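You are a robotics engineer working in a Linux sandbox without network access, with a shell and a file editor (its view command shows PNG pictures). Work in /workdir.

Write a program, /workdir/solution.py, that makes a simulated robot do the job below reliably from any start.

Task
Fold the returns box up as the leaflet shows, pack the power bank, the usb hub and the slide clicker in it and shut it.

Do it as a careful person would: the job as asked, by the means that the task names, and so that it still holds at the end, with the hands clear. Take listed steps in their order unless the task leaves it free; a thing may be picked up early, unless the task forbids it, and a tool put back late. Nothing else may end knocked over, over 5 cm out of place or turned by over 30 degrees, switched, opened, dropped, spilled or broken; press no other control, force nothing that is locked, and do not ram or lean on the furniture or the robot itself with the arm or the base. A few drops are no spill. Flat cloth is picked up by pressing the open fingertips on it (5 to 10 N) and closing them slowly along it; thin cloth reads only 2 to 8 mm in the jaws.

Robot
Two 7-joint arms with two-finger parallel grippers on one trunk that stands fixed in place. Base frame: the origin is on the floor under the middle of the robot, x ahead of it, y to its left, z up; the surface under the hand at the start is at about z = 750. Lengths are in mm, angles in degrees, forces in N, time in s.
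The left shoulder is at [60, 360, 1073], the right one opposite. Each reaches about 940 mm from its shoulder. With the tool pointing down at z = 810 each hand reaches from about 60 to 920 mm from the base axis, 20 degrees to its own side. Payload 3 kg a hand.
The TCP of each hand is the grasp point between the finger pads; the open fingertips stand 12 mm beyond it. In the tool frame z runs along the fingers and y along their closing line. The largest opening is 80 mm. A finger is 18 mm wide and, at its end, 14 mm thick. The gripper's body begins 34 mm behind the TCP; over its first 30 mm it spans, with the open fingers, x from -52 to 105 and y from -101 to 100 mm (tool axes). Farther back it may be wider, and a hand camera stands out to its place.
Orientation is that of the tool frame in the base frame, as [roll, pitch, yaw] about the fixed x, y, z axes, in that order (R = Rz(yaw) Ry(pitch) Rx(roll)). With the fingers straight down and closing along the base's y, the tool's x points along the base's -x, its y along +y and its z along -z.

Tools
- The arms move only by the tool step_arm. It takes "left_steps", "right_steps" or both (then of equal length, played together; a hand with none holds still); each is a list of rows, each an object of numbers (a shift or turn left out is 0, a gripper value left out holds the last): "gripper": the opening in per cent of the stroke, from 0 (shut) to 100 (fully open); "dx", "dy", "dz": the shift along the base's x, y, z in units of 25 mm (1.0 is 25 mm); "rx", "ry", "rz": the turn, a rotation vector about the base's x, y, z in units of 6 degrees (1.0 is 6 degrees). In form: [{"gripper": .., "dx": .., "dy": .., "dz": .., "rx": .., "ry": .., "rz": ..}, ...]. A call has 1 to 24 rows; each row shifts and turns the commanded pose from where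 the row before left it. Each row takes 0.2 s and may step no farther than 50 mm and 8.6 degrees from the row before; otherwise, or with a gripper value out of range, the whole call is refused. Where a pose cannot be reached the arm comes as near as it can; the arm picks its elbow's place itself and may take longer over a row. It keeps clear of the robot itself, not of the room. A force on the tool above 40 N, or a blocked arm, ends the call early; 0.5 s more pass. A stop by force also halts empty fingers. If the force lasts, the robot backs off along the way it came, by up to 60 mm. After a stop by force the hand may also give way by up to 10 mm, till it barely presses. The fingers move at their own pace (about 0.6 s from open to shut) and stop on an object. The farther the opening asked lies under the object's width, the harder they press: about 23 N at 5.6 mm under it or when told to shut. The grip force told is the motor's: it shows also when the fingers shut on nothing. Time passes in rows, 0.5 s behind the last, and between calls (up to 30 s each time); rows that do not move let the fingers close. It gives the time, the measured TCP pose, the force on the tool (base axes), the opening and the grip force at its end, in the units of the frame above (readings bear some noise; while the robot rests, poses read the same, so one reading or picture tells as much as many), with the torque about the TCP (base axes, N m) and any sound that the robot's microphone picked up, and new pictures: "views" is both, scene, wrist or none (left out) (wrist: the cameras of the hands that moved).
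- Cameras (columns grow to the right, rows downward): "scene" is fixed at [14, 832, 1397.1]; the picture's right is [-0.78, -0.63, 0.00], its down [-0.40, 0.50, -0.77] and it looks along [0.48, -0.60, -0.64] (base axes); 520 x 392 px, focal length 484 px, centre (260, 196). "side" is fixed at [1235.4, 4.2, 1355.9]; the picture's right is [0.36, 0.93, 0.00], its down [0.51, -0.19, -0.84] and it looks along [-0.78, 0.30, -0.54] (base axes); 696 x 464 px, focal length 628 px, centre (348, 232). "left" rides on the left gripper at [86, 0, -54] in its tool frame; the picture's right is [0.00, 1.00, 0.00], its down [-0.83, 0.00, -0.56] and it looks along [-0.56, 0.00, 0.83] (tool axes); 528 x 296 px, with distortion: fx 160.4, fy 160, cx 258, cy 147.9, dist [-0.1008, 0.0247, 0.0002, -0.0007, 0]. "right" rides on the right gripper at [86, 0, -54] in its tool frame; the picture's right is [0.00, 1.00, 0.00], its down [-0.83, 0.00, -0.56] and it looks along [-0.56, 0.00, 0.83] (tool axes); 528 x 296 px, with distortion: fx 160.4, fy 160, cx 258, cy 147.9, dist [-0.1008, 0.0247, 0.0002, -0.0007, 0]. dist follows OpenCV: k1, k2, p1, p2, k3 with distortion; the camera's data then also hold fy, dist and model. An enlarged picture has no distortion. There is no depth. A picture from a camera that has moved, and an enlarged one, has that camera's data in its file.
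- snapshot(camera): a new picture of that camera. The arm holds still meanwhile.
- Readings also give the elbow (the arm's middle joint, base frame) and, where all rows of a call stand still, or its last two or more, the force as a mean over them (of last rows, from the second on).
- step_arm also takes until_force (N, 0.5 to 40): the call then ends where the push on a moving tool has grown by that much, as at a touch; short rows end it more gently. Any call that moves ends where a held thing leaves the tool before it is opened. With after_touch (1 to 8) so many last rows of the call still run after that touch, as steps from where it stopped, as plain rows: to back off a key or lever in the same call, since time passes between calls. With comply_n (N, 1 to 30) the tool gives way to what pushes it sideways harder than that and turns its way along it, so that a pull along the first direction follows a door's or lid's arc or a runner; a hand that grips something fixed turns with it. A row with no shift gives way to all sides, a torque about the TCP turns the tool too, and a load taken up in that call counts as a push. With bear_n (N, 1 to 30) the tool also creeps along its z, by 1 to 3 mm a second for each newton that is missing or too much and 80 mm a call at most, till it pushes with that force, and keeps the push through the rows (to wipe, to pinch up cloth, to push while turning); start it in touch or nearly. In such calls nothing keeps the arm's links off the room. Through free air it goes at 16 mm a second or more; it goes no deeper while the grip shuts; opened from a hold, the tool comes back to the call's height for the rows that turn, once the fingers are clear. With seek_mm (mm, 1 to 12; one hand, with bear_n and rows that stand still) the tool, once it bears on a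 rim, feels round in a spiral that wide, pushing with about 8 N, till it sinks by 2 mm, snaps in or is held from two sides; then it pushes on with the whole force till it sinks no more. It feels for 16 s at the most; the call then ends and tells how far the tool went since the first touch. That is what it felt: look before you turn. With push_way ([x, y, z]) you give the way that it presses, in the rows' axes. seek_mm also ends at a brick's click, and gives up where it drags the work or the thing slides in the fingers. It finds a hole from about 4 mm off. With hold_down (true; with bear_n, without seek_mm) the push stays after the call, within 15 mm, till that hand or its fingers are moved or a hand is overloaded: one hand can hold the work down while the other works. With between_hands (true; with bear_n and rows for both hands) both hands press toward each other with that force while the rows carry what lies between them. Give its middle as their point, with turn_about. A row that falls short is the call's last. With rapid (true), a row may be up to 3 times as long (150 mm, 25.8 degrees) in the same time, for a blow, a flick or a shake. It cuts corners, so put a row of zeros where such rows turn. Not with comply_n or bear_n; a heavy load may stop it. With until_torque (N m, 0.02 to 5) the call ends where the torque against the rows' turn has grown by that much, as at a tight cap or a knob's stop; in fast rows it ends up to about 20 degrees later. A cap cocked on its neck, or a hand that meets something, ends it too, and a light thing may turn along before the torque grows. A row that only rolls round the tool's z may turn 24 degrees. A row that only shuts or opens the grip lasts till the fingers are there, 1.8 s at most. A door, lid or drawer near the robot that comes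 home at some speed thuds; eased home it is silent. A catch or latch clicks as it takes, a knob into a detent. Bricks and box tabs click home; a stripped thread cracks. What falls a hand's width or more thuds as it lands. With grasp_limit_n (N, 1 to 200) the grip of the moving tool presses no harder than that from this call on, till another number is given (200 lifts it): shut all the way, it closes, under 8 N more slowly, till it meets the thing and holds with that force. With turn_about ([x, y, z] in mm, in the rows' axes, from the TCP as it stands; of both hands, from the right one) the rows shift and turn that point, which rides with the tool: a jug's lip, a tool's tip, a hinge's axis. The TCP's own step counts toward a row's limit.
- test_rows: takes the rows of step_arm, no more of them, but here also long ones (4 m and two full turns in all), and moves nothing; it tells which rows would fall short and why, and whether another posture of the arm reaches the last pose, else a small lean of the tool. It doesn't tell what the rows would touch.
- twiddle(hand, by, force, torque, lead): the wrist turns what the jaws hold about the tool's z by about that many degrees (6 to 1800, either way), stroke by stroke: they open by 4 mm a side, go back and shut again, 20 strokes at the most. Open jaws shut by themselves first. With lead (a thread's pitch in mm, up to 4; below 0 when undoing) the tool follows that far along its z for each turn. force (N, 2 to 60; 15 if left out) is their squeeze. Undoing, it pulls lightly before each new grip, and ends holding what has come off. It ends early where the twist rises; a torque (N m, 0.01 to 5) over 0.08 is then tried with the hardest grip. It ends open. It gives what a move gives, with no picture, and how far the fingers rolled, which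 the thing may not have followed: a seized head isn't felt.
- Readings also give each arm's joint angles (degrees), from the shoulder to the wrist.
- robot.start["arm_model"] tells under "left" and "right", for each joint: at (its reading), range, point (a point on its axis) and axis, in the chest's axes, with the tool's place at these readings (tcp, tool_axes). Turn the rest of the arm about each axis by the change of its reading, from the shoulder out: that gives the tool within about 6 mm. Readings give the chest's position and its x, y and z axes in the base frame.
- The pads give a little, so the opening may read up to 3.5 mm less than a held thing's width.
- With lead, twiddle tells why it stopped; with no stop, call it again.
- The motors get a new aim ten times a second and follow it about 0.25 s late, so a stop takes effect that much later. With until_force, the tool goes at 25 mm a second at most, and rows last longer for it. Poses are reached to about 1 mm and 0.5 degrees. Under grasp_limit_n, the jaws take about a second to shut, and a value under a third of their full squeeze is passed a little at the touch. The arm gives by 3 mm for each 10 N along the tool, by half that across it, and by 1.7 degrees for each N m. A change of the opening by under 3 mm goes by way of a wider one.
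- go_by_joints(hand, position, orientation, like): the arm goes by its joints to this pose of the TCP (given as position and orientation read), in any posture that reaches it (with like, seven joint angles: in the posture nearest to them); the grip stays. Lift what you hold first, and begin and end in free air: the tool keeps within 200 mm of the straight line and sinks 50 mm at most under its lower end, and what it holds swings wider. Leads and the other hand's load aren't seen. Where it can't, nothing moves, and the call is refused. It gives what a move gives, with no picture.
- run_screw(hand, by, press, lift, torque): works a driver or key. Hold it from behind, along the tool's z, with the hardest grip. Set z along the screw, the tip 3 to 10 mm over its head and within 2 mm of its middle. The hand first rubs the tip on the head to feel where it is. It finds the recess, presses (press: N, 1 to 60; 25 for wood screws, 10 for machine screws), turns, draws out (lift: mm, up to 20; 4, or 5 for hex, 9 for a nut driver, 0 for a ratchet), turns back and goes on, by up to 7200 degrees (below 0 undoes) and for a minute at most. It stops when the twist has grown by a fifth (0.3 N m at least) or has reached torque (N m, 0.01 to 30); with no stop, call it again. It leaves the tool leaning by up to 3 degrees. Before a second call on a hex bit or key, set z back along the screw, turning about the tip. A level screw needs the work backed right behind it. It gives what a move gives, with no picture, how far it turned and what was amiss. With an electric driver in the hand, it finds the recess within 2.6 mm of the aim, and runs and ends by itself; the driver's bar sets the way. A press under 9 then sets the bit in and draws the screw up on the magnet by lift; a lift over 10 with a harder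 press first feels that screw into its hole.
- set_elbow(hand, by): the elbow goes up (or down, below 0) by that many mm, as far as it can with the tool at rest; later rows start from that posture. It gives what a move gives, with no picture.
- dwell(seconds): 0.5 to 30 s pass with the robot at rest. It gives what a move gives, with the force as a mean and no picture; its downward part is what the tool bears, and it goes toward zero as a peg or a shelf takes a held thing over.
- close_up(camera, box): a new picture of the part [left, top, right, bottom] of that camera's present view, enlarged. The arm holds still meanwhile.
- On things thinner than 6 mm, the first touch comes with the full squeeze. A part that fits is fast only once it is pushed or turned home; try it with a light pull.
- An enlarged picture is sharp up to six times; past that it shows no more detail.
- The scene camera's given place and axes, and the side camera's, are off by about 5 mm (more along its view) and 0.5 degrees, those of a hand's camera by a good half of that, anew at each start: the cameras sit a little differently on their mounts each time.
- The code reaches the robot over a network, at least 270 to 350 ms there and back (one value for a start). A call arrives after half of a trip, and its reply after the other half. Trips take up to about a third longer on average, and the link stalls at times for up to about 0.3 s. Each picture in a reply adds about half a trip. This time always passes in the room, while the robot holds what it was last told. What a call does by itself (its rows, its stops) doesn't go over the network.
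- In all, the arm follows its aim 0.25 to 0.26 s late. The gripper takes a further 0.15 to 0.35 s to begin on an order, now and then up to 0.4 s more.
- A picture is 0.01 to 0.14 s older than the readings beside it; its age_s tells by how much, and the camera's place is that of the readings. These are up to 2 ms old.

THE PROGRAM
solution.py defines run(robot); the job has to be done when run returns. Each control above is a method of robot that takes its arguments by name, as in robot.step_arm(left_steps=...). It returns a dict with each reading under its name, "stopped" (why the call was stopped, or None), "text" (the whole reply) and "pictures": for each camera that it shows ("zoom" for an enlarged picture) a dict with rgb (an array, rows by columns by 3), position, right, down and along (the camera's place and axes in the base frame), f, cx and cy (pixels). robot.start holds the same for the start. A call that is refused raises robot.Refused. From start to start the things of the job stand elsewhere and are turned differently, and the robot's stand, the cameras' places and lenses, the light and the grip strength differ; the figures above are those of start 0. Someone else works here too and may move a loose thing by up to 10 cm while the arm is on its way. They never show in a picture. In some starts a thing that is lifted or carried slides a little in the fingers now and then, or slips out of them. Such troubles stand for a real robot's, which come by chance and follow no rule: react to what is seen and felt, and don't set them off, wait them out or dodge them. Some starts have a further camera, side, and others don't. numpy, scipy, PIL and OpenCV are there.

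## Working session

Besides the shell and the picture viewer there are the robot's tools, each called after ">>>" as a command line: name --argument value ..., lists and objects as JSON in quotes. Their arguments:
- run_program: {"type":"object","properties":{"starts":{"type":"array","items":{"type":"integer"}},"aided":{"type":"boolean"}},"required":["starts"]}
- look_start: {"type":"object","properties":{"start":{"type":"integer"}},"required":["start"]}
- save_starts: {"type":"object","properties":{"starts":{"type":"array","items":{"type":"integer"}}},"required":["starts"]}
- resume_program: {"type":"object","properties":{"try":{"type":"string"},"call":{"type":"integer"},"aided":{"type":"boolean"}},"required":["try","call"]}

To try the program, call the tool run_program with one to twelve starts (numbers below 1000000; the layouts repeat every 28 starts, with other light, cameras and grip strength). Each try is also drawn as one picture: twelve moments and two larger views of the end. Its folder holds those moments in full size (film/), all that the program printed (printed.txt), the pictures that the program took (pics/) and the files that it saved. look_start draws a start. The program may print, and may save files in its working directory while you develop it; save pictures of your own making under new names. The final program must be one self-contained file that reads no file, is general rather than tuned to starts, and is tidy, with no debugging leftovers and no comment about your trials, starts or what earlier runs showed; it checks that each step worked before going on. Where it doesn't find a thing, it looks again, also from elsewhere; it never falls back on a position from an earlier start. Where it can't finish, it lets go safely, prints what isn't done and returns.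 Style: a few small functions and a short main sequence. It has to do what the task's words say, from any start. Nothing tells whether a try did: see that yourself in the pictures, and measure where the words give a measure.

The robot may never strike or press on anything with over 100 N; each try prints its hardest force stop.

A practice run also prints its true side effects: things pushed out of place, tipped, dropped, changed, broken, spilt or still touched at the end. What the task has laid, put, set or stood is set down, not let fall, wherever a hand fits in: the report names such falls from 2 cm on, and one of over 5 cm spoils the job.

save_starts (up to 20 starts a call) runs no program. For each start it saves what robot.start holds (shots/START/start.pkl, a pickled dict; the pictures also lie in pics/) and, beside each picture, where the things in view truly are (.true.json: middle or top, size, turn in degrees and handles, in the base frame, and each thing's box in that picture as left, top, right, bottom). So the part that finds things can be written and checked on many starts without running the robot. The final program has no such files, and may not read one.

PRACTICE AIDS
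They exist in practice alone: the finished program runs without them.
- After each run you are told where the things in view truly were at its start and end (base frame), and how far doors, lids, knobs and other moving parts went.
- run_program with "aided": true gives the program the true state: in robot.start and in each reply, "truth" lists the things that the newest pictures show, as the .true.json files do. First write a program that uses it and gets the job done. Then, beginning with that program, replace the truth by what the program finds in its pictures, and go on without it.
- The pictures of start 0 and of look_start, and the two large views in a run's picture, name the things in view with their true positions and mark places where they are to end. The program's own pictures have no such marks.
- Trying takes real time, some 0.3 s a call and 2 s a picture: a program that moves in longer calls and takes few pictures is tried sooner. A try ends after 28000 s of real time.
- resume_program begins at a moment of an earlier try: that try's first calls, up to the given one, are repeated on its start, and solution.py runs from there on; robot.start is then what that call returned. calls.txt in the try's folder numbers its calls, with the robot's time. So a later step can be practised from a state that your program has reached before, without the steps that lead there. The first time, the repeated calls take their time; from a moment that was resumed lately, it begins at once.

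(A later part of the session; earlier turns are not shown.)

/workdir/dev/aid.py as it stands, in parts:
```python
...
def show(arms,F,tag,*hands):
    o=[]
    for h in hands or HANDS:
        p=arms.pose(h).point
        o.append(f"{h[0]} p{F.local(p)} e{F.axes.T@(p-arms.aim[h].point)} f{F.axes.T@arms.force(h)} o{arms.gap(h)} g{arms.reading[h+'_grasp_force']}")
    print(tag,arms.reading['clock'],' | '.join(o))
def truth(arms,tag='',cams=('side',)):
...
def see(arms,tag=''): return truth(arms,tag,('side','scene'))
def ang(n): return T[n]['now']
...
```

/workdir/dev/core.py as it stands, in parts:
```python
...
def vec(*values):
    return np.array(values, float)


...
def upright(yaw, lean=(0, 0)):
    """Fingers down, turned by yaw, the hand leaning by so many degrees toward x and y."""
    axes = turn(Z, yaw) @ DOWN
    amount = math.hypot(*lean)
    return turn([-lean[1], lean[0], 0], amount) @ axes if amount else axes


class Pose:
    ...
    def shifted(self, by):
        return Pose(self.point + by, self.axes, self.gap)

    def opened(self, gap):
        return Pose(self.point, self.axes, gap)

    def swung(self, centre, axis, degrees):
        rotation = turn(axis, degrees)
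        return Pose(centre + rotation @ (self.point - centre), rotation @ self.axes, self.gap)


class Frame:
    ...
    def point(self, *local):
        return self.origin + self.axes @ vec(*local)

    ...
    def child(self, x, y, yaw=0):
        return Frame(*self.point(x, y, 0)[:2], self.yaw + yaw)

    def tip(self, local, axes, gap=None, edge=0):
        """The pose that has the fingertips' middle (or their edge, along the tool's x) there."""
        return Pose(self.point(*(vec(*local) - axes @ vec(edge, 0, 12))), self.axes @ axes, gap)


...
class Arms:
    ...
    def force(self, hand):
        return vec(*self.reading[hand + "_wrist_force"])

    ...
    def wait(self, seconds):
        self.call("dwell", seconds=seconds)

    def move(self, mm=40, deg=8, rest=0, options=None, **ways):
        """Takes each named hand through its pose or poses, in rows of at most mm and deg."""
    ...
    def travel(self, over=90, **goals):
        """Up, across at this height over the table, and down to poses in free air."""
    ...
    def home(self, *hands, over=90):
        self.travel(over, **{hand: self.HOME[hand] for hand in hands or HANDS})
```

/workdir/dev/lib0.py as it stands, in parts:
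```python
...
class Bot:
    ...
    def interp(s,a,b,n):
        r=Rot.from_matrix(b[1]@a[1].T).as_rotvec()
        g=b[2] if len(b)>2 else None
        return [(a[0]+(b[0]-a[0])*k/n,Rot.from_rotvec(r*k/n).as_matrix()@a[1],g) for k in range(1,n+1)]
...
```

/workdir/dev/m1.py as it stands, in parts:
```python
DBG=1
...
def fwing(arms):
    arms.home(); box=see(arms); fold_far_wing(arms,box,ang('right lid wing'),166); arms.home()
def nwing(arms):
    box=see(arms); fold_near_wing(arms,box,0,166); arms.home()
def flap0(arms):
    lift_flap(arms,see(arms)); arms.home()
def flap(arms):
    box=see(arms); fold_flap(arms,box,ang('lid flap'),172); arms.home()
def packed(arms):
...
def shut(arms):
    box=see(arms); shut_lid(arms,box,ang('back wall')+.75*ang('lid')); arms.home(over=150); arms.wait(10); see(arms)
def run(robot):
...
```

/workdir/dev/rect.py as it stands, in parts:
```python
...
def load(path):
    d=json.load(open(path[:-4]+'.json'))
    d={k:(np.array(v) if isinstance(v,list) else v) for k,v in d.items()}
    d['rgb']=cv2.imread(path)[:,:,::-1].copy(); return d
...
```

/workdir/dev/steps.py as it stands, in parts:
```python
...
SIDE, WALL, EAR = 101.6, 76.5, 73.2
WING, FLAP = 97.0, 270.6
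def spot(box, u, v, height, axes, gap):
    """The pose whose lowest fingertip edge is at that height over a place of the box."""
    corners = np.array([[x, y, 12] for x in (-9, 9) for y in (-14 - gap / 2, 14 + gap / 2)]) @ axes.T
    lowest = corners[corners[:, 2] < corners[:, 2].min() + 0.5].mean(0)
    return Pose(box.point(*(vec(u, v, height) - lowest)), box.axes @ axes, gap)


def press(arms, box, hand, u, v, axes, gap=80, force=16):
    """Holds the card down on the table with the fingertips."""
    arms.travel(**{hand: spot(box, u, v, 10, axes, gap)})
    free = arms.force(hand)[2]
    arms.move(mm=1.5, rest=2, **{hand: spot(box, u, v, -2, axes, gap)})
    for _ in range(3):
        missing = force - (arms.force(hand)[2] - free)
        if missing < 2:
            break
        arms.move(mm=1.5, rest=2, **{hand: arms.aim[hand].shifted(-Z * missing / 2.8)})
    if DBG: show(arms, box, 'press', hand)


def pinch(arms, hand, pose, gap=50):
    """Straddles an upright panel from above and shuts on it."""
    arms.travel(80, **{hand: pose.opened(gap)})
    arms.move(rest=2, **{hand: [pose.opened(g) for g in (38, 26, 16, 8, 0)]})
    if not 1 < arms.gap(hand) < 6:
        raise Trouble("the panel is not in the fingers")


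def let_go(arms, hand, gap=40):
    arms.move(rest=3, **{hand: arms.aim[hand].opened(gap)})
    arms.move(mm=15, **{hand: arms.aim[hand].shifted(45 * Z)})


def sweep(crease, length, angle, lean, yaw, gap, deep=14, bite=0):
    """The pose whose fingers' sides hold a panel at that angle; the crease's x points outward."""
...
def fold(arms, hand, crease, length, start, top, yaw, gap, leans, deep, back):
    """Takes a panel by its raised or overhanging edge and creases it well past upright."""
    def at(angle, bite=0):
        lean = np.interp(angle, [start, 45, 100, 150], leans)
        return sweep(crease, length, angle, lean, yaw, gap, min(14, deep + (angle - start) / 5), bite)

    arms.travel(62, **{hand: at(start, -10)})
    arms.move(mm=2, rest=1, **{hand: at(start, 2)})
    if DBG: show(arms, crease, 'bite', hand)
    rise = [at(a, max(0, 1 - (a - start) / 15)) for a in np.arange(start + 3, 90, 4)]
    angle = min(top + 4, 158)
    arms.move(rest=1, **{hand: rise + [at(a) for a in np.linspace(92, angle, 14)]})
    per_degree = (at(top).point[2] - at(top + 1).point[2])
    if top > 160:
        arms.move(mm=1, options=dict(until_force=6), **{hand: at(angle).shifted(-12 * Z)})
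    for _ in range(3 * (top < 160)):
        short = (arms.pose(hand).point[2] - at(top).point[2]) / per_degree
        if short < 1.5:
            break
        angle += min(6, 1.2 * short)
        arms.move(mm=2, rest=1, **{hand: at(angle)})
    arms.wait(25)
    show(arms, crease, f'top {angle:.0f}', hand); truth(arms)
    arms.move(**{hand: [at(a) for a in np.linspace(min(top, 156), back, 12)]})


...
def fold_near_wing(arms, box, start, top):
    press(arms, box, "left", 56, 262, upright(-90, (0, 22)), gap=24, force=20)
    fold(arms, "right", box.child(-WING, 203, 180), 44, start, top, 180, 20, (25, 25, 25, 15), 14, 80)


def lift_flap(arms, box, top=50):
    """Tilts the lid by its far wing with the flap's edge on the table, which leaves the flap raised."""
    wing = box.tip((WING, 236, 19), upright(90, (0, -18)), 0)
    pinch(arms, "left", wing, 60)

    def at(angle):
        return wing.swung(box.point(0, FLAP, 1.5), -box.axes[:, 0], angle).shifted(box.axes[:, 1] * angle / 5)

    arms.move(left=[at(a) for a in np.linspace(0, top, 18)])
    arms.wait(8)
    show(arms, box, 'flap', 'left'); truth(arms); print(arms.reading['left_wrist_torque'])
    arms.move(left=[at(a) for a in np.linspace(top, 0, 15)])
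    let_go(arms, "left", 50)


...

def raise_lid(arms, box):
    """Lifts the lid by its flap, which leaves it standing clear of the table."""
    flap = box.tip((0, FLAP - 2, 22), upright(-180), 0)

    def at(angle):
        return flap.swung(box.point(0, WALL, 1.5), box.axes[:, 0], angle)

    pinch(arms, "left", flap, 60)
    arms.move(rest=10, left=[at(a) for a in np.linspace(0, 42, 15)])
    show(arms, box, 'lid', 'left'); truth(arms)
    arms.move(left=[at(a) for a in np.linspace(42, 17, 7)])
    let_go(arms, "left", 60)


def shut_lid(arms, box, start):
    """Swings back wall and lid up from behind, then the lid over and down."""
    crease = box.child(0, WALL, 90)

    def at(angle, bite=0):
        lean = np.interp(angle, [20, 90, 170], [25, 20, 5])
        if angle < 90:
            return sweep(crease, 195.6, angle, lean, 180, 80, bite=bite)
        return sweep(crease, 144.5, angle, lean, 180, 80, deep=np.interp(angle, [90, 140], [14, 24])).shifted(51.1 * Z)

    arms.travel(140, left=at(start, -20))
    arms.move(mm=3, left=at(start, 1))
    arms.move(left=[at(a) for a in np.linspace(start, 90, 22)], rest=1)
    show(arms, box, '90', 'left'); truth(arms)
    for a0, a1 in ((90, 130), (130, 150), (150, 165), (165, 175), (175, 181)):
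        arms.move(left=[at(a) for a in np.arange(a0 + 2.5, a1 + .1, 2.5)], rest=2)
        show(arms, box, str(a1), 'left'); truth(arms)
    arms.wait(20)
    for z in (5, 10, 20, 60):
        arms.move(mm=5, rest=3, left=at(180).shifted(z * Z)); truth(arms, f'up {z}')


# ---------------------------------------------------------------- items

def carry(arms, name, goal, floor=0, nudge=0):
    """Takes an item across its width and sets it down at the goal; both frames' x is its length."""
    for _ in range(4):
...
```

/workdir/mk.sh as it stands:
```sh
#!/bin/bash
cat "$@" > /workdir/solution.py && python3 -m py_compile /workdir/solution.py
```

>>> resume_program --try "049_start11" --call 253 --aided true

```text
start 11: the program ran to its end; ended at 926 s after 78 calls; force stops 1, the hardest at 74 N; side effects: none; picture: runs/050_start11/film.png
truly, at the start (base frame, mm): returns box middle [575.0, 242.0, 751.0], turned 15.0 degrees; power bank middle [444.0, -135.0, 760.0], turned 85.0 degrees; returns box inside top [575.0, 244.0, 753.0], turned 15.0 degrees; usb hub middle [739.0, -1.0, 759.0], turned -53.0 degrees; slide clicker middle [638.0, -137.0, 760.0], turned 76.0 degrees; returns box left side middle [453.0, 209.0, 751.0], turned to 0.0 degrees (shut 90.0, open 0.0); returns box left back ear middle [426.0, 307.0, 751.0], turned to 0.0 degrees (shut 90.0, open 0.0); returns box back wall middle [548.0, 341.0, 751.0], turned to -0.0 degrees (shut 90.0, open 0.0); returns box left front ear middle [480.0, 110.0, 751.0], turned to -0.0 degrees (shut 90.0, open 0.0); returns box front wall middle [602.0, 144.0, 751.0], turned to -0.0 degrees (shut 90.0, open 0.0); returns box left lid wing middle [409.0, 407.0, 751.0], turned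 to 0.0 degrees (shut 90.0, open 0.0); returns box wall top middle [610.0, 116.0, 751.0], turned to -0.0 degrees (shut 90.0, open 0.0); returns box lid middle [522.0, 434.0, 751.0], turned to 0.0 degrees (shut 90.0, open 0.0); returns box inner wall middle [617.0, 88.0, 751.0], turned to -0.0 degrees (shut 90.0, open 0.0); returns box right side middle [698.0, 276.0, 751.0], turned to 0.0 degrees (shut 90.0, open 0.0); returns box right back ear middle [671.0, 374.0, 751.0], turned to 0.0 degrees (shut 90.0, open 0.0)
truly, at the end (base frame, mm): returns box middle [500.0, 31.0, 751.0], turned 1.0 degrees; power bank middle [431.0, 30.0, 763.0], turned -179.0 degrees; returns box inside top [500.0, 32.0, 753.0], turned 1.0 degrees; usb hub middle [492.0, 35.0, 762.0], turned -89.0 degrees; slide clicker middle [551.0, 36.0, 763.0], turned -179.0 degrees; returns box lid flap middle [494.0, 301.0, 773.0], turned to 89.8 degrees (shut 90.0, open 0.0); returns box lid middle [495.0, 230.0, 752.0], turned to -0.0 degrees (shut 90.0, open 0.0); returns box right lid wing middle [592.0, 235.0, 771.0], turned to 90.3 degrees (shut 90.0, open 0.0); returns box left lid wing middle [401.0, 231.0, 771.0], turned to 99.1 degrees (shut 90.0, open 0.0); returns box back wall middle [497.0, 133.0, 752.0], turned to 0.0 degrees (shut 90.0, open 0.0); returns box right back ear middle [571.0, 106.0, 777.0], turned to 89.1 degrees (shut 90.0, open 0.0); returns box left back ear middle [425.0, 102.0, 777.0], turned to 90.0 degrees (shut 90.0, open 0.0); returns box right side middle [601.0, 33.0, 777.0], turned to 89.0 degrees (shut 90.0, open 0.0); returns box left side middle [398.0, 28.0, 777.0], turned to 90.0 degrees (shut 90.0, open 0.0); leaflet middle [862.0, 284.0, 883.0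], turned -89.0 degrees; returns box inner wall middle [501.0, -39.0, 778.0], turned to 92.9 degrees (shut 90.0, open 0.0)
truly, parts that move: returns box left side turns from 90 (shut) to 0 (open) degrees: 0 at the start, 0 to 90.3 on the way, 90 at the end; returns box left back ear turns from 90 (shut) to 0 (open) degrees: 0 at the start, 0 to 90.7 on the way, 90 at the end; returns box back wall turns from 90 (shut) to 0 (open) degrees: -0 at the start, -1.8 to 10.8 on the way, 0 at the end; returns box left front ear turns from 90 (shut) to 0 (open) degrees: -0 at the start, -0 to 89.6 on the way, 89.6 at the end; returns box front wall turns from 90 (shut) to 0 (open) degrees: -0 at the start, -0 to 89.6 on the way, 89.4 at the end; returns box left lid wing turns from 90 (shut) to 0 (open) degrees: 0 at the start, 0 to 165.4 on the way, 99.1 at the end; returns box wall top turns from 90 (shut) to 0 (open) degrees: -0 at the start, -0 to 86.4 on the way, 86.2 at the end; returns box lid turns from 90 (shut) to 0 (open) degrees: 0 at the start, -3.9 to 9.2 on the way, -0 at the end
resume flap0 0.3
    fwall=89 inner wall=93 Nbear=90 Nfear=90 Nwing=99 flap=25 Fwing=90 wall top=86 [497, 33, 752] 1.0 0
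press 767.0 r p[  1.6 166.8  16.1] e[ 1.6 -0.4  9.6] f[-5.8 -4.5 18.5] o80.1 g0.0
bite 773.2 l p[49.8  0.  19.7] e[3.  0.  0.2] f[ 3.5 -0.1  0.5] o70.0 g0.1
top 158 809.0 l p[-12.1   0.9  21.8] e[0. 0. 0.] f[1.3 0.7 3.4] o69.7 g0.0
    Nside=90 flap=158 Fbear=89 Fside=89 [498, 33, 752] 1.0 0
CK flap 272 [[126, -36], [-16, -10]]
    flap=94 [497, 33, 751] 1.0 0
set 836.9 r p[-2.  -0.2 22.6] e[-2.  -0.2  1.1] f[ 1.   0.2 -0.9] o43.7 g28.6
     [496, 33, 751] 1.0 0
set 858.8 r p[-0.4 -0.7 21.4] e[0. 0. 0.] f[-0.2 -0.7  0. ] o33.4 g29.2
nudged 861.5 r p[ 0.3 16.8 21.5] e[0.7 0.5 0.1] f[0.8 0.3 0.6] o33.4 g29.1
     [496, 33, 751] 1.0 0
set 882.8 r p[ 1.1 -0.6 22.6] e[ 1.1 -0.6  1.1] f[-0.4  0.6  1.6] o35.2 g28.8
     [498, 32, 751] 1.0 0
[(array([-68. ,  -0.8,   0. ]), 91.0), (array([-5.9,  4.1,  0. ]), 92.0), (array([52.1,  4.1,  0. ]), 91.0)]
CK packed 314 [[126, -36], [-26, -17]]
     [498, 32, 751] 1.0 0
lid 910.8 l p[ -0.9 197.9 155.7] e[-0.9  0.4  1.5] f[-0.  -0.4 -0.1] o2.8 g29.1
    bwall=11 lid=9 [498, 9, 768] 1.0 12
CK lifted 326 [[78, -52], [-26, -17]]
    bwall=0 lid=-0 flap=90 [500, 31, 751] 1.0 0
TROUBLE in shut stopped in row 19 (left hand): the force on the tool passed its limit at 74 N (the readings are from after the stop); the commanded pose is now the measured one
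     [500, 31, 751] 1.0 0
at 924.3 l p[  0.3 301.7  15.2] e[0. 0. 0.] f[-2.4  1.   4.3] o79.7 g0.1 | r p[ -87.1 -409.6  249.7] e[0. 0. 0.] f[ 0.8 -0.2 -0.6] o41.2 g0.0
[[-64.1, 41.9, 49.4, 144.9, -26.0, 15.8, -83.5], [225.8, 559.3, 1271.6], [22.3, -30.7, -26.4, 157.5, -16.7, 51.5, -50.5], [-16.9, -430.3, 1384.7]]
```

```bash
cd /workdir && python3 - <<'E'
s=open('dev/steps.py').read()
a=s.index('def press('); b=s.index('def pinch(')
s=s[:a]+'''def bear(arms, hand, force):
    """Lowers a hand that is in touch till it pushes down with about that force."""
    for _ in range(3):
        missing = force - arms.force(hand)[2]
        if missing < 2:
            break
        arms.move(mm=1.5, rest=2, **{hand: arms.aim[hand].shifted(-Z * min(missing, 12) / 2.8)})


def press(arms, box, hand, u, v, axes, gap=80, force=16, level=3):
    """Holds the card down with the fingertips."""
    arms.travel(**{hand: spot(box, u, v, level + 7, axes, gap)})
    arms.move(mm=1.5, rest=2, **{hand: spot(box, u, v, level - 4, axes, gap)})
    bear(arms, hand, force)
    if DBG: show(arms, box, 'press', hand)


'''+s[b:]
s=s.replace("arms.move(mm=1, options=dict(until_force=6), **{hand: at(angle).shifted(-12 * Z)})","bear(arms, hand, 13)")
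s=s.replace("arms.move(rest=1, **{hand: rise +","arms.move(rest=2, **{hand: rise +")
a=s.index('def raise_lid('); b=s.index('# ---------------------------------------------------------------- items')
s=s[:a]+'''def raise_lid(arms, box):
    """Lifts the lid by its far wing, which leaves it standing clear of the table."""
    wing = box.tip((WING, 230, 19), upright(90, (0, 25)), 0)

    def at(angle):
        return wing.swung(box.point(0, WALL, 1.5), box.axes[:, 0], angle)

    press(arms, box, "right", 0, -74, upright(90, (0, -40)), force=16, level=54)
    pinch(arms, "left", wing, 60)
    arms.move(left=[at(a) for a in np.linspace(0, 58, 20)])
    arms.wait(8)
    show(arms, box, 'lid'); truth(arms)
    arms.move(left=[at(a) for a in np.linspace(58, 30, 8)])
    let_go(arms, "left", 50)


def shut_lid(arms, box, start):
    """Swings back wall and lid up from behind, then the lid over and down."""
    crease = box.child(0, WALL, 90)

    def at(angle, bite=0):
        lean = np.interp(angle, [20, 90, 170], [25, 20, 5])
        if angle < 90:
            return sweep(crease, 195.6, angle, lean, 180, 80, bite=bite)
        return sweep(crease, 144.5, angle, lean, 180, 80, deep=np.interp(angle, [90, 140], [14, 24])).shifted(51.1 * Z)

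    arms.travel(170, left=at(start, -20))
    arms.move(mm=3, left=at(start, 1))
    arms.move(left=[at(a) for a in np.linspace(start, 90, 22)], rest=1)
    show(arms, box, '90', 'left'); truth(arms)
    for a0, a1 in ((90, 125), (125, 145), (145, 160), (160, 170), (170, 180)):
        arms.move(left=[at(a) for a in np.arange(a0 + 2.5, a1 + .1, 2.5)], rest=2)
        show(arms, box, str(a1), 'left'); truth(arms)
        if a1 == 125:
            arms.move(mm=8, right=[arms.aim["right"].shifted(10 * Z), arms.aim["right"].shifted(box.axes @ vec(0, -90, 25))])
            truth(arms)
    bear(arms, "left", 10)
    show(arms, box, 'down', 'left'); truth(arms)
    arms.wait(25)
    for z in (5, 10, 20, 60):
        arms.move(mm=5, rest=3, left=at(180).shifted(z * Z)); truth(arms, f'up {z}')


'''+s[b:]
open('dev/steps.py','w').write(s)
E
./mk.sh dev/core.py dev/steps.py dev/aid.py dev/m1.py
```

```text
(no output)
```

>>> resume_program --try "049_start11" --call 253 --aided true

```text
start 11: the program ran to its end; ended at 1040 s after 118 calls; force stops 0; side effects: none; picture: runs/051_start11/film.png
truly, at the start (base frame, mm): returns box middle [575.0, 242.0, 751.0], turned 15.0 degrees; power bank middle [444.0, -135.0, 760.0], turned 85.0 degrees; returns box inside top [575.0, 244.0, 753.0], turned 15.0 degrees; usb hub middle [739.0, -1.0, 759.0], turned -53.0 degrees; slide clicker middle [638.0, -137.0, 760.0], turned 76.0 degrees; returns box left side middle [453.0, 209.0, 751.0], turned to 0.0 degrees (shut 90.0, open 0.0); returns box left back ear middle [426.0, 307.0, 751.0], turned to 0.0 degrees (shut 90.0, open 0.0); returns box back wall middle [548.0, 341.0, 751.0], turned to -0.0 degrees (shut 90.0, open 0.0); returns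 box left front ear middle [480.0, 110.0, 751.0], turned to -0.0 degrees (shut 90.0, open 0.0); returns box front wall middle [602.0, 144.0, 751.0], turned to -0.0 degrees (shut 90.0, open 0.0); returns box left lid wing middle [409.0, 407.0, 751.0], turned to 0.0 degrees (shut 90.0, open 0.0); returns box wall top middle [610.0, 116.0, 751.0], turned to -0.0 degrees (shut 90.0, open 0.0); returns box lid middle [522.0, 434.0, 751.0], turned to 0.0 degrees (shut 90.0, open 0.0); returns box inner wall middle [617.0, 88.0, 751.0], turned to -0.0 degrees (shut 90.0, open 0.0); returns box right side middle [698.0, 276.0, 751.0], turned to 0.0 degrees (shut 90.0, open 0.0); returns box right back ear middle [671.0, 374.0, 751.0], turned to 0.0 degrees (shut 90.0, open 0.0)
truly, at the end (base frame, mm): returns box middle [482.0, 69.0, 751.0], turned -5.0 degrees; power bank middle [415.0, 77.0, 763.0], turned 175.0 degrees; usb hub middle [477.0, 74.0, 762.0], turned -95.0 degrees; slide clicker middle [533.0, 65.0, 763.0], turned 174.0 degrees; returns box lid middle [491.0, 161.0, 859.0], turned to 56.8 degrees (shut 90.0, open 0.0); returns box left lid wing middle [395.0, 151.0, 857.0], turned to 98.5 degrees (shut 90.0, open 0.0); returns box lid flap middle [487.0, 124.0, 918.0], turned to 103.2 degrees (shut 90.0, open 0.0); returns box back wall middle [491.0, 163.0, 771.0], turned to 48.2 degrees (shut 90.0, open 0.0); returns box left back ear middle [416.0, 150.0, 777.0], turned to 88.3 degrees (shut 90.0, open 0.0); returns box right lid wing middle [585.0, 132.0, 857.0], turned to 90.2 degrees (shut 90.0, open 0.0); returns box wall top middle [475.0, -4.0, 803.0], turned to 86.9 degrees (shut 90.0, open 0.0); returns box right back ear middle [562.0, 136.0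, 777.0], turned to 88.0 degrees (shut 90.0, open 0.0); returns box front wall middle [474.0, -7.0, 777.0], turned to 89.4 degrees (shut 90.0, open 0.0); returns box inner wall middle [475.0, 0.0, 778.0], turned to 92.3 degrees (shut 90.0, open 0.0)
truly, parts that move: returns box left side turns from 90 (shut) to 0 (open) degrees: 0 at the start, 0 to 90.2 on the way, 89.9 at the end; returns box left back ear turns from 90 (shut) to 0 (open) degrees: 0 at the start, 0 to 90.1 on the way, 88.3 at the end; returns box back wall turns from 90 (shut) to 0 (open) degrees: -0 at the start, -0.1 to 90.5 on the way, 48.2 at the end; returns box left front ear turns from 90 (shut) to 0 (open) degrees: -0 at the start, -0 to -0 on the way, -0 at the end; returns box front wall turns from 90 (shut) to 0 (open) degrees: -0 at the start, -0 to 90.2 on the way, 89.4 at the end; returns box left lid wing turns from 90 (shut) to 0 (open) degrees: 0 at the start, 0 to 99.1 on the way, 98.5 at the end; returns box wall top turns from 90 (shut) to 0 (open) degrees: -0 at the start, -0 to 86.9 on the way, 86.9 at the end; returns box lid turns from 90 (shut) to 0 (open) degrees: 0 at the start, -0.6 to 92.7 on the way, 56.8 at the end
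resume flap0 0.3
    fwall=89 inner wall=93 Nbear=90 Nwing=99 flap=25 Fwing=90 wall top=86 [497, 33, 752] 1.0 0
press 767.1 r p[  1.3 167.4  16.2] e[1.3 0.2 9.8] f[-4.4 -3.7 18.3] o80.1 g0.0
bite 773.3 l p[51.   0.4 19.4] e[ 4.1  0.4 -0.1] f[5.1 2.1 1.5] o70.0 g0.1
top 158 812.5 l p[-12.3   0.6  18.7] e[1.  0.6 4.6] f[-1.  -0.8  8.4] o69.9 g0.0
    Nside=90 flap=172 Fbear=89 Fside=89 [498, 35, 752] 1.0 0
CK flap 274 [[126, -36], [-17, -10]]
    flap=104 [498, 35, 752] 1.0 0
set 840.5 r p[-0.5  0.6 21.9] e[-0.5  0.6  0.4] f[ 0.6 -0.4 -0.2] o43.6 g28.8
     [496, 34, 751] 1.0 0
set 862.3 r p[ 1.8 -1.8 22.9] e[ 1.8 -1.8  1.4] f[0.7 0.3 1. ] o33.6 g29.3
nudged 865.0 r p[ 2.  15.7 23. ] e[ 2.  -1.3  1.5] f[-0.7  0.7  2.2] o33.6 g28.9
     [496, 34, 751] 1.0 0
set 886.4 r p[-0.8 -0.8 21.5] e[-0.8 -0.8  0. ] f[0.1 0.1 1. ] o35.2 g29.1
     [498, 34, 751] 1.0 0
[(array([-67. ,   2.2,   0. ]), 91.0), (array([-5.9,  5.1,  0. ]), 91.0), (array([51. ,  2.1,  0. ]), 91.0)]
CK packed 316 [[125, -37], [-28, -18]]
     [498, 34, 751] 1.0 0
press 909.1 r p[  0.  -73.9  69. ] e[0.  0.9 8.5] f[-3.   0.8 17.6] o80.2 g0.0
lid 933.1 l p[ 98.5 136.6 153.3] e[1.5 0.1 2.3] f[ 1.5  2.9 -1.5] o3.0 g29.3 | r p[  1.  -74.8  69.1] e[ 1.  -0.   8.6] f[-1.2 -0.9 17.3] o80.2 g0.0
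    bwall=54 lid=3 [499, 34, 753] 1.0 1
CK lifted 333 [[127, 21], [-10, 89]]
    bwall=22 lid=-0 [499, 34, 751] 1.0 0
90 959.1 l p[  1.3  89.2 189. ] e[ 1.3 -1.4 -2.3] f[ 0.9 -0.6  0. ] o80.1 g0.0
    bwall=84 lid=9 [499, 34, 751] 1.0 0
125 963.7 l p[  0.8  18.4 161.8] e[ 0.8 -0.  -2.4] f[-0.8  1.1  1.2] o80.1 g0.0
    bwall=90 lid=35 [499, 34, 751] 1.0 0
     [499, 34, 751] 1.0 0
145 971.4 l p[  1.3 -11.6 130.3] e[ 1.3 -1.2 -3. ] f[0.7 0.2 1.2] o80.0 g0.1
    lid=56 [499, 33, 751] 1.0 0
160 974.4 l p[  2.4 -26.1 103.5] e[ 2.4 -0.3 -2.6] f[ 0.4 -0.1  0.9] o80.0 g0.1
    lid=70 [499, 32, 751] 1.0 0
170 977.0 l p[  1.5 -32.   84.1] e[ 1.5 -0.1 -2.1] f[ 0.5 -0.4  1.4] o80.1 g0.1
    lid=80 [499, 32, 751] 1.0 0
180 979.6 l p[  2.4 -34.   64. ] e[ 2.4 -0.1 -1.3] f[-0.4 -0.8  0.9] o80.1 g0.0
    lid=91 [499, 32, 751] 1.0 0
down 983.7 l p[  2.2 -34.2  61.1] e[ 2.2 -0.3  1.1] f[-3.1  2.9  9.2] o80.0 g0.1
    lid=93 [499, 32, 751] 1.0 0
   up 5 bwall=90 lid=90 [499, 32, 751] 1.0 0
   up 10 bwall=89 lid=88 [499, 32, 751] 1.0 0
   up 20 lid=84 [499, 32, 751] 1.0 0
   up 60 bwall=85 lid=70 [499, 32, 751] 1.0 0
    bwall=48 Nbear=88 lid=57 Fbear=88 [482, 69, 751] -5.0 0
CK shut 371 [[44, 27], [-19, -12]]
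```

```bash
cd /workdir && python3 - <<'E'
s=open('dev/m1.py').read()
s=s.replace("ang('right lid wing'),166)","ang('right lid wing'),125)").replace("fold_near_wing(arms,box,0,166)","fold_near_wing(arms,box,0,115)").replace("ang('lid flap'),172)","ang('lid flap'),158)")
s=s.replace("arms.home(over=150); arms.wait(10); see(arms)","arms.move(left=arms.aim['left'].shifted(150*Z)); arms.home(over=280); see(arms); arms.wait(30); see(arms); arms.wait(30); see(arms)")
open('dev/m1.py','w').write(s)
s=open('dev/steps.py').read()
s=s.replace("angle = min(top + 4, 158)","angle = min(top + 4, 160)").replace("if top > 160:","if top > 165:").replace("(top < 160)","(top < 165)")
s=s.replace("np.linspace(min(top, 156), back, 12)","np.linspace(min(top, 156), min(back, .5 * top), 12)")
s=s.replace("for a0, a1 in ((90, 125), (125, 145), (145, 160), (160, 170), (170, 180)):","for a0, a1 in ((90, 125), (125, 135), (135, 145), (145, 155), (155, 160), (160, 165), (165, 170), (170, 180)):")
open('dev/steps.py','w').write(s)
E
./mk.sh dev/core.py dev/steps.py dev/aid.py dev/m1.py
python3 - <<'E'
import json,glob
f=sorted(glob.glob('/workdir/shots/11/pics/*.true.json'))
for g in f[-1:]:
    d=json.load(open(g)); print(d.keys())
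    for t in d['things']:
        if t['name'] in('returns box','returns box inside','returns box lid flap','returns box lid'): print(t)
E
```

```text
dict_keys(['time_s', 'things'])
{'name': 'returns box', 'centre': [575.0, 242.0, 751.0], 'size': [203.0, 153.0, 3.0], 'yaw': 15.0, 'tilt': 0, 'foot_top_z': [750.0, 753.0], 'box': [290, 200, 406, 266]}
{'name': 'returns box inside', 'top': [575.0, 244.0, 753.0], 'size': [176.0, 116.0], 'yaw': 15.0}
{'name': 'returns box lid', 'centre': [522.0, 434.0, 751.0], 'moves': 'turns', 'axis': [0.96, 0.26, 0.0], 'pivot': [541.0, 365.0, 751.0], 'now': 0.0, 'shut_open': [90.0, 0.0], 'box': [255, 167, 348, 219]}
```

>>> resume_program --try "047_start11" --call 193 --aided true

```text
start 11: the program ran to its end; ended at 775 s after 73 calls; force stops 1, the hardest at 58 N; side effects: returns box lid is still touched; picture: runs/052_start11/film.png
truly, at the start (base frame, mm): returns box middle [575.0, 242.0, 751.0], turned 15.0 degrees; power bank middle [444.0, -135.0, 760.0], turned 85.0 degrees; returns box inside top [575.0, 244.0, 753.0], turned 15.0 degrees; usb hub middle [739.0, -1.0, 759.0], turned -53.0 degrees; slide clicker middle [638.0, -137.0, 760.0], turned 76.0 degrees; returns box left side middle [453.0, 209.0, 751.0], turned to 0.0 degrees (shut 90.0, open 0.0); returns box left back ear middle [426.0, 307.0, 751.0], turned to 0.0 degrees (shut 90.0, open 0.0); returns box back wall middle [548.0, 341.0, 751.0], turned to -0.0 degrees (shut 90.0, open 0.0); returns box left front ear middle [480.0, 110.0, 751.0], turned to -0.0 degrees (shut 90.0, open 0.0); returns box front wall middle [602.0, 144.0, 751.0], turned to -0.0 degrees (shut 90.0, open 0.0); returns box left lid wing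 middle [409.0, 407.0, 751.0], turned to 0.0 degrees (shut 90.0, open 0.0); returns box wall top middle [610.0, 116.0, 751.0], turned to -0.0 degrees (shut 90.0, open 0.0); returns box lid middle [522.0, 434.0, 751.0], turned to 0.0 degrees (shut 90.0, open 0.0); returns box inner wall middle [617.0, 88.0, 751.0], turned to -0.0 degrees (shut 90.0, open 0.0); returns box right side middle [698.0, 276.0, 751.0], turned to 0.0 degrees (shut 90.0, open 0.0); returns box right back ear middle [671.0, 374.0, 751.0], turned to 0.0 degrees (shut 90.0, open 0.0)
truly, at the end (base frame, mm): returns box middle [498.0, 35.0, 752.0], turned 1.0 degrees; power bank middle [427.0, -330.0, 760.0], turned -180.0 degrees; returns box inside top [498.0, 37.0, 753.0], turned 1.0 degrees; usb hub middle [608.0, -330.0, 759.0], turned -91.0 degrees; slide clicker middle [518.0, -332.0, 760.0], turned -180.0 degrees; returns box lid middle [494.0, 234.0, 751.0], turned to 0.0 degrees (shut 90.0, open 0.0); returns box lid flap middle [492.0, 327.0, 754.0], turned to 7.9 degrees (shut 90.0, open 0.0); returns box back wall middle [496.0, 137.0, 751.0], turned to -0.0 degrees (shut 90.0, open 0.0); returns box right lid wing middle [596.0, 240.0, 770.0], turned to 75.3 degrees (shut 90.0, open 0.0); returns box left lid wing middle [389.0, 235.0, 769.0], turned to 66.5 degrees (shut 90.0, open 0.0); returns box right back ear middle [570.0, 110.0, 777.0], turned to 89.4 degrees (shut 90.0, open 0.0); returns box left back ear middle [424.0, 107.0, 777.0], turned to 90.3 degrees (shut 90.0, open 0.0); returns box right side middle [600.0, 37.0, 777.0], turned to 89.3 degrees (shut 90.0, open 0.0); returns box left side middle [397.0, 33.0, 777.0], turned to 90.2 degrees (shut 90.0, open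 0.0); returns box inner wall middle [499.0, -35.0, 778.0], turned to 92.2 degrees (shut 90.0, open 0.0); returns box wall top middle [499.0, -38.0, 803.0], turned to 87.0 degrees (shut 90.0, open 0.0)
truly, parts that move: returns box left side turns from 90 (shut) to 0 (open) degrees: 0 at the start, 0 to 90.3 on the way, 90.2 at the end; returns box left back ear turns from 90 (shut) to 0 (open) degrees: 0 at the start, 0 to 90.7 on the way, 90.3 at the end; returns box back wall turns from 90 (shut) to 0 (open) degrees: -0 at the start, -1.9 to -0 on the way, -0 at the end; returns box left front ear turns from 90 (shut) to 0 (open) degrees: -0 at the start, -0 to 89.6 on the way, 89.6 at the end; returns box front wall turns from 90 (shut) to 0 (open) degrees: -0 at the start, -0 to 89.6 on the way, 89.4 at the end; returns box left lid wing turns from 90 (shut) to 0 (open) degrees: 0 at the start, 0 to 113 on the way, 66.5 at the end; returns box wall top turns from 90 (shut) to 0 (open) degrees: -0 at the start, -0 to 87.1 on the way, 87 at the end; returns box lid turns from 90 (shut) to 0 (open) degrees: 0 at the start, -4 to 0.4 on the way, 0 at the end
resume rolled 5.6
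    fwall=90 inner wall=101 Nbear=91 Nfear=90 Nside=90 Fbear=90 Fwing=16 wall top=78 [493, 34, 751] 0.0 0
77.7 101.3
   HEARD heard: click, click
seat 572.3 r p[  1.8 -71.2  66.6] e[0. 0. 0.] f[-0.3  0.3  1.3] o70.1 g0.1
    inner wall=92 Fside=90 wall top=87 [494, 34, 751] 0.0 0
     [494, 34, 752] 0.0 0
CK seated 203 [[46, -56], [-5, 4]]
     [494, 34, 752] 0.0 0
press 595.0 r p[-32.4 200.6  17.2] e[1.2 0.6 9. ] f[-1.1 -6.1 17.2] o79.7 g0.0
bite 603.4 l p[50.6  0.6 14.2] e[0.2 0.6 0.5] f[ 0.7 -0.3 -0.5] o29.7 g0.1
top 132 639.1 l p[-6.2  1.4 34.5] e[0.4 1.4 1.1] f[ 2.1 -0.9  2.3] o29.8 g0.9
    Fwing=127 [493, 36, 752] 0.0 0
CK fwing 224 [[120, -44], [-21, -13]]
    Fwing=75 [493, 36, 752] 0.0 0
press 660.4 l p[ 56.1 259.2  17.2] e[0.1 1.  5.9] f[-4.7  0.5 19. ] o23.5 g0.1
bite 669.2 r p[49.7  0.6 -8.1] e[ 0.4  0.6 -2.5] f[ 0.  -0.3 -0.5] o19.6 g0.0
top 119 704.4 r p[ 1.9 -0.5 36.2] e[ 2.4 -0.5 -0.2] f[ 2.8 -0.4  3.3] o19.6 g0.2
    Nwing=113 [496, 36, 752] 0.0 0
CK nwing 241 [[121, -43], [-18, -11]]
    Nwing=67 [495, 36, 751] 1.0 0
flap 739.7 l p[ 97.9 277.   51. ] e[ 0.9 -1.1  1.6] f[ 1.  -1.5  3.4] o2.8 g21.5
    bwall=-2 lid=-4 flap=19 Fwing=90 [496, 88, 875] 1.0 22
[0.23, 0.07, 0.0]
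CK flap0 255 [[33, 19], [-18, -11]]
    bwall=-0 lid=0 flap=8 Fwing=75 [497, 34, 752] 1.0 0
press 770.7 r p[  1.7 167.5  16. ] e[ 1.7  0.3 10.1] f[-5.4 -5.2 19.4] o79.9 g0.0
TROUBLE in flap stopped in row 10 (left hand): the force on the tool passed its limit at 58 N (the readings are from after the stop); the commanded pose is now the measured one
     [498, 35, 752] 1.0 0
at 773.6 l p[ -0.4 330.   13.6] e[0. 0. 0.] f[ 0.6 -0.3  0.8] o70.1 g0.1 | r p[  1.  166.6  16.2] e[0. 0. 0.] f[ 0.2 -0.7  0.9] o79.8 g0.0
[[-36.3, 26.1, 28.1, 147.3, -11.7, 11.3, -88.1], [248.8, 451.5, 1327.2], [45.0, 50.9, 7.5, 90.6, -1.0, 32.9, -40.7], [263.9, -142.2, 1207.3]]
```

```bash
cd /workdir && python3 - <<'E'
s=open('dev/steps.py').read()
s=s.replace('''    wing = box.tip((WING, 236, 19), upright(90, (0, -18)), 0)
    pinch(arms, "left", wing, 60)
''','''    wing = box.tip((WING, 236, 4.5), upright(90, (0, 4)), 0)
    pinch(arms, "left", wing, 60)
    show(arms, box, 'wing', 'left')
''')
open('dev/steps.py','w').write(s)
s=open('dev/m1.py').read()
s=s.replace('''    lift_flap(arms,see(arms)); arms.home()
''','''    for g in (17,200,200):
        arms.move(left=arms.aim['left'].opened(60),options=dict(grasp_limit_n=g))
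        lift_flap(arms,see(arms)); arms.home(); see(arms)
        if ang('lid flap')>15: break
    arms.move(left=arms.aim['left'].opened(70),options=dict(grasp_limit_n=200))
''')
open('dev/m1.py','w').write(s)
E
./mk.sh dev/core.py dev/steps.py dev/aid.py dev/m1.py
```

```text
(no output)
```

>>> resume_program --try "047_start11" --call 193 --aided true

```text
start 11: the program ran to its end; ended at 976 s after 159 calls; force stops 1, the hardest at 43 N; side effects: returns box lid is still touched; picture: runs/053_start11/film.png
truly, at the start (base frame, mm): returns box middle [575.0, 242.0, 751.0], turned 15.0 degrees; power bank middle [444.0, -135.0, 760.0], turned 85.0 degrees; returns box inside top [575.0, 244.0, 753.0], turned 15.0 degrees; usb hub middle [739.0, -1.0, 759.0], turned -53.0 degrees; slide clicker middle [638.0, -137.0, 760.0], turned 76.0 degrees; returns box left side middle [453.0, 209.0, 751.0], turned to 0.0 degrees (shut 90.0, open 0.0); returns box left back ear middle [426.0, 307.0, 751.0], turned to 0.0 degrees (shut 90.0, open 0.0); returns box back wall middle [548.0, 341.0, 751.0], turned to -0.0 degrees (shut 90.0, open 0.0); returns box left front ear middle [480.0, 110.0, 751.0], turned to -0.0 degrees (shut 90.0, open 0.0); returns box front wall middle [602.0, 144.0, 751.0], turned to -0.0 degrees (shut 90.0, open 0.0); returns box left lid wing middle [409.0, 407.0, 751.0], turned to 0.0 degrees (shut 90.0, open 0.0); returns box wall top middle [610.0, 116.0, 751.0], turned to -0.0 degrees (shut 90.0, open 0.0); returns box lid middle [522.0, 434.0, 751.0], turned to 0.0 degrees (shut 90.0, open 0.0); returns box inner wall middle [617.0, 88.0, 751.0], turned to -0.0 degrees (shut 90.0, open 0.0); returns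 box right side middle [698.0, 276.0, 751.0], turned to 0.0 degrees (shut 90.0, open 0.0); returns box right back ear middle [671.0, 374.0, 751.0], turned to 0.0 degrees (shut 90.0, open 0.0)
truly, at the end (base frame, mm): returns box middle [503.0, 12.0, 751.0], turned 1.0 degrees; power bank middle [436.0, 17.0, 763.0], turned 180.0 degrees; returns box inside top [503.0, 14.0, 753.0], turned 1.0 degrees; usb hub middle [497.0, 17.0, 762.0], turned -90.0 degrees; returns box lid middle [503.0, 42.0, 857.0], turned to 39.6 degrees (shut 90.0, open 0.0); returns box lid flap middle [504.0, -19.0, 897.0], turned to 95.3 degrees (shut 90.0, open 0.0); returns box wall top middle [504.0, -61.0, 803.0], turned to 86.7 degrees (shut 90.0, open 0.0); returns box front wall middle [504.0, -65.0, 777.0], turned to 89.4 degrees (shut 90.0, open 0.0); returns box inner wall middle [504.0, -58.0, 778.0], turned to 92.5 degrees (shut 90.0, open 0.0); returns box right lid wing middle [606.0, 27.0, 848.0], turned to 72.7 degrees (shut 90.0, open 0.0); returns box left lid wing middle [399.0, 25.0, 848.0], turned to 67.8 degrees (shut 90.0, open 0.0); returns box back wall middle [503.0, 88.0, 777.0], turned to 90.5 degrees (shut 90.0, open 0.0); returns box right back ear middle [576.0, 85.0, 778.0], turned to 91.7 degrees (shut 90.0, open 0.0); returns box left back ear middle [430.0, 84.0, 777.0], turned to 92.0 degrees (shut 90.0, open 0.0); returns box right side middle [605.0, 13.0, 777.0], turned to 89.0 degrees (shut 90.0, open 0.0); returns box left side middle [402.0, 11.0, 777.0], turned to 89.6 degrees (shut 90.0, open 0.0)
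truly, parts that move: returns box left side turns from 90 (shut) to 0 (open) degrees: 0 at the start, 0 to 90.3 on the way, 89.6 at the end; returns box left back ear turns from 90 (shut) to 0 (open) degrees: 0 at the start, 0 to 92.1 on the way, 92 at the end; returns box back wall turns from 90 (shut) to 0 (open) degrees: -0 at the start, -1.9 to 90.5 on the way, 90.5 at the end; returns box left front ear turns from 90 (shut) to 0 (open) degrees: -0 at the start, -0 to 89.6 on the way, 89.6 at the end; returns box front wall turns from 90 (shut) to 0 (open) degrees: -0 at the start, -0 to 89.8 on the way, 89.4 at the end; returns box left lid wing turns from 90 (shut) to 0 (open) degrees: 0 at the start, 0 to 121.7 on the way, 67.8 at the end; returns box wall top turns from 90 (shut) to 0 (open) degrees: -0 at the start, -0 to 86.7 on the way, 86.7 at the end; returns box lid turns from 90 (shut) to 0 (open) degrees: 0 at the start, -4.1 to 40.7 on the way, 39.6 at the end
17.3] e[-0.4 -0.   0.8] f[-0.7  0.1 -1. ] o2.6 g17.8
flap 742.6 l p[ 98.  269.7  38.8] e[ 1.  -0.7  1.8] f[0.3 0.1 2. ] o2.6 g17.8
    bwall=-2 lid=-4 flap=36 Fwing=90 [498, 110, 925] 1.0 35
[0.23, 0.18, 0.0]
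    bwall=-0 lid=0 flap=19 Fwing=74 [496, 35, 752] 0.0 0
CK flap0 259 [[44, 27], [-22, -13]]
     [496, 35, 752] 0.0 0
press 774.6 r p[  2.2 167.5  16. ] e[2.2 0.3 9.4] f[-3.5 -4.6 17. ] o79.9 g0.1
bite 780.8 l p[51.1  0.3 14.7] e[ 2.8  0.3 -0.8] f[2.9 0.3 0.9] o70.2 g0.1
top 160 815.2 l p[-11.3  -0.2  20.9] e[ 2.3 -0.2  0.1] f[ 2.6 -1.5  2.8] o70.2 g0.0
    flap=159 [497, 36, 752] 0.0 0
CK flap 277 [[126, -36], [-22, -13]]
    flap=95 [497, 35, 752] 0.0 0
set 843.2 r p[-0.1 -0.4 21.9] e[-0.1 -0.4  0.4] f[ 0.4  0.  -1. ] o43.6 g28.9
     [497, 35, 751] 0.0 0
set 864.9 r p[-0.3 -0.7 22.7] e[0. 0. 0.] f[ 0.1 -0.2 -0.6] o33.4 g29.4
nudged 867.6 r p[ 0.5 16.8 22.7] e[0.8 0.5 0. ] f[-0.2 -0.3 -1. ] o33.2 g28.9
     [497, 35, 751] 0.0 0
set 888.9 r p[-0.6 -0.9 23.9] e[-0.6 -0.9  2.4] f[-1.3  0.5  4.2] o35.3 g28.7
     [499, 35, 751] 0.0 0
[(array([-68.,   3.,   0.]), 89.0), (array([-6.,  2.,  0.]), 90.0), (array([53.,  2.,  0.]), 90.0)]
CK packed 319 [[126, -36], [-32, -21]]
     [499, 35, 751] 0.0 0
press 910.2 r p[  0.8 -74.8  69. ] e[0.8 0.  5.1] f[-3.7 -2.6 16.4] o79.8 g0.1
lid 934.8 l p[ 94.6 138.3 150.1] e[-2.4  1.8 -0.9] f[ 1.2  1.8 -0.3] o2.7 g29.3 | r p[  1.2 -75.5  69.1] e[ 1.2 -0.7  5.2] f[-1.9 -1.9 15. ] o79.8 g0.1
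    bwall=54 lid=4 Fwing=91 [499, 35, 752] 1.0 0
CK lifted 335 [[130, 20], [-16, 91]]
    bwall=23 lid=-0 Fwing=74 [499, 35, 751] 1.0 0
90 960.7 l p[  1.2  90.2 190.3] e[ 1.2 -0.4 -1. ] f[-0.4  0.9  0.3] o80.3 g0.0
    bwall=84 lid=9 [500, 35, 751] 1.0 0
125 965.4 l p[  0.4  18.6 164. ] e[ 0.4  0.2 -0.2] f[1.3 1.2 0.6] o80.2 g0.1
    bwall=90 lid=34 [500, 35, 751] 1.0 0
     [500, 34, 751] 1.0 0
135 972.2 l p[  2.2   3.7 153. ] e[2.2 0.8 3.5] f[-1.5  3.   8.8] o80.2 g0.0
    Nwing=70 lid=41 [501, 29, 751] 1.0 0
TROUBLE in shut stopped in row 5 (left hand): the force on the tool passed its limit at 43 N (the readings are from after the stop); the commanded pose is now the measured one
    Nbear=92 Nwing=68 lid=40 Fbear=92 Fwing=73 [503, 12, 751] 1.0 0
at 974.5 l p[  0.9  15.2 150. ] e[0. 0. 0.] f[-0.9  1.6  0.6] o80.3 g0.0 | r p[  -4.5 -142.5   87.6] e[0. 0. 0.] f[ 0.1 -1.5 -0.4] o79.9 g0.0
[[-91.6, -23.3, 127.1, 127.9, 45.2, 39.6, -86.3], [130.5, 191.0, 1343.9], [40.9, 18.3, -20.4, 137.2, 82.8, 43.2, -140.4], [208.9, -267.9, 1350.3]]
```

```bash
cd /workdir && ls runs/053_start11/pics | tail -8; python3 - <<'E'
from PIL import Image
import glob
fs=sorted(glob.glob('/workdir/runs/053_start11/pics/*.png'))[-2:]
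ims=[]
for f in fs:
    im=Image.open(f); 
    import json
    d=json.load(open(f[:-4]+'.json'))
    import numpy as np
    P=np.array([503,30,830.])-np.array(d['position'])
    x=d['cx']+d['f']*P@d['right']/(P@d['along']); y=d['cy']+d['f']*P@d['down']/(P@d['along'])
    ims.append(im.crop((int(x-90),int(y-75),int(x+90),int(y+75))).resize((720,600),Image.LANCZOS))
o=Image.new('RGB',(1440,600)); [o.paste(m,(720*i,0)) for i,m in enumerate(ims)]; o.save('/workdir/v/jam.png')
E
```

```text
395_side.json
395_side.png
397_side.json
397_side.png
399_side.json
399_side.png
400_scene.json
400_scene.png
```

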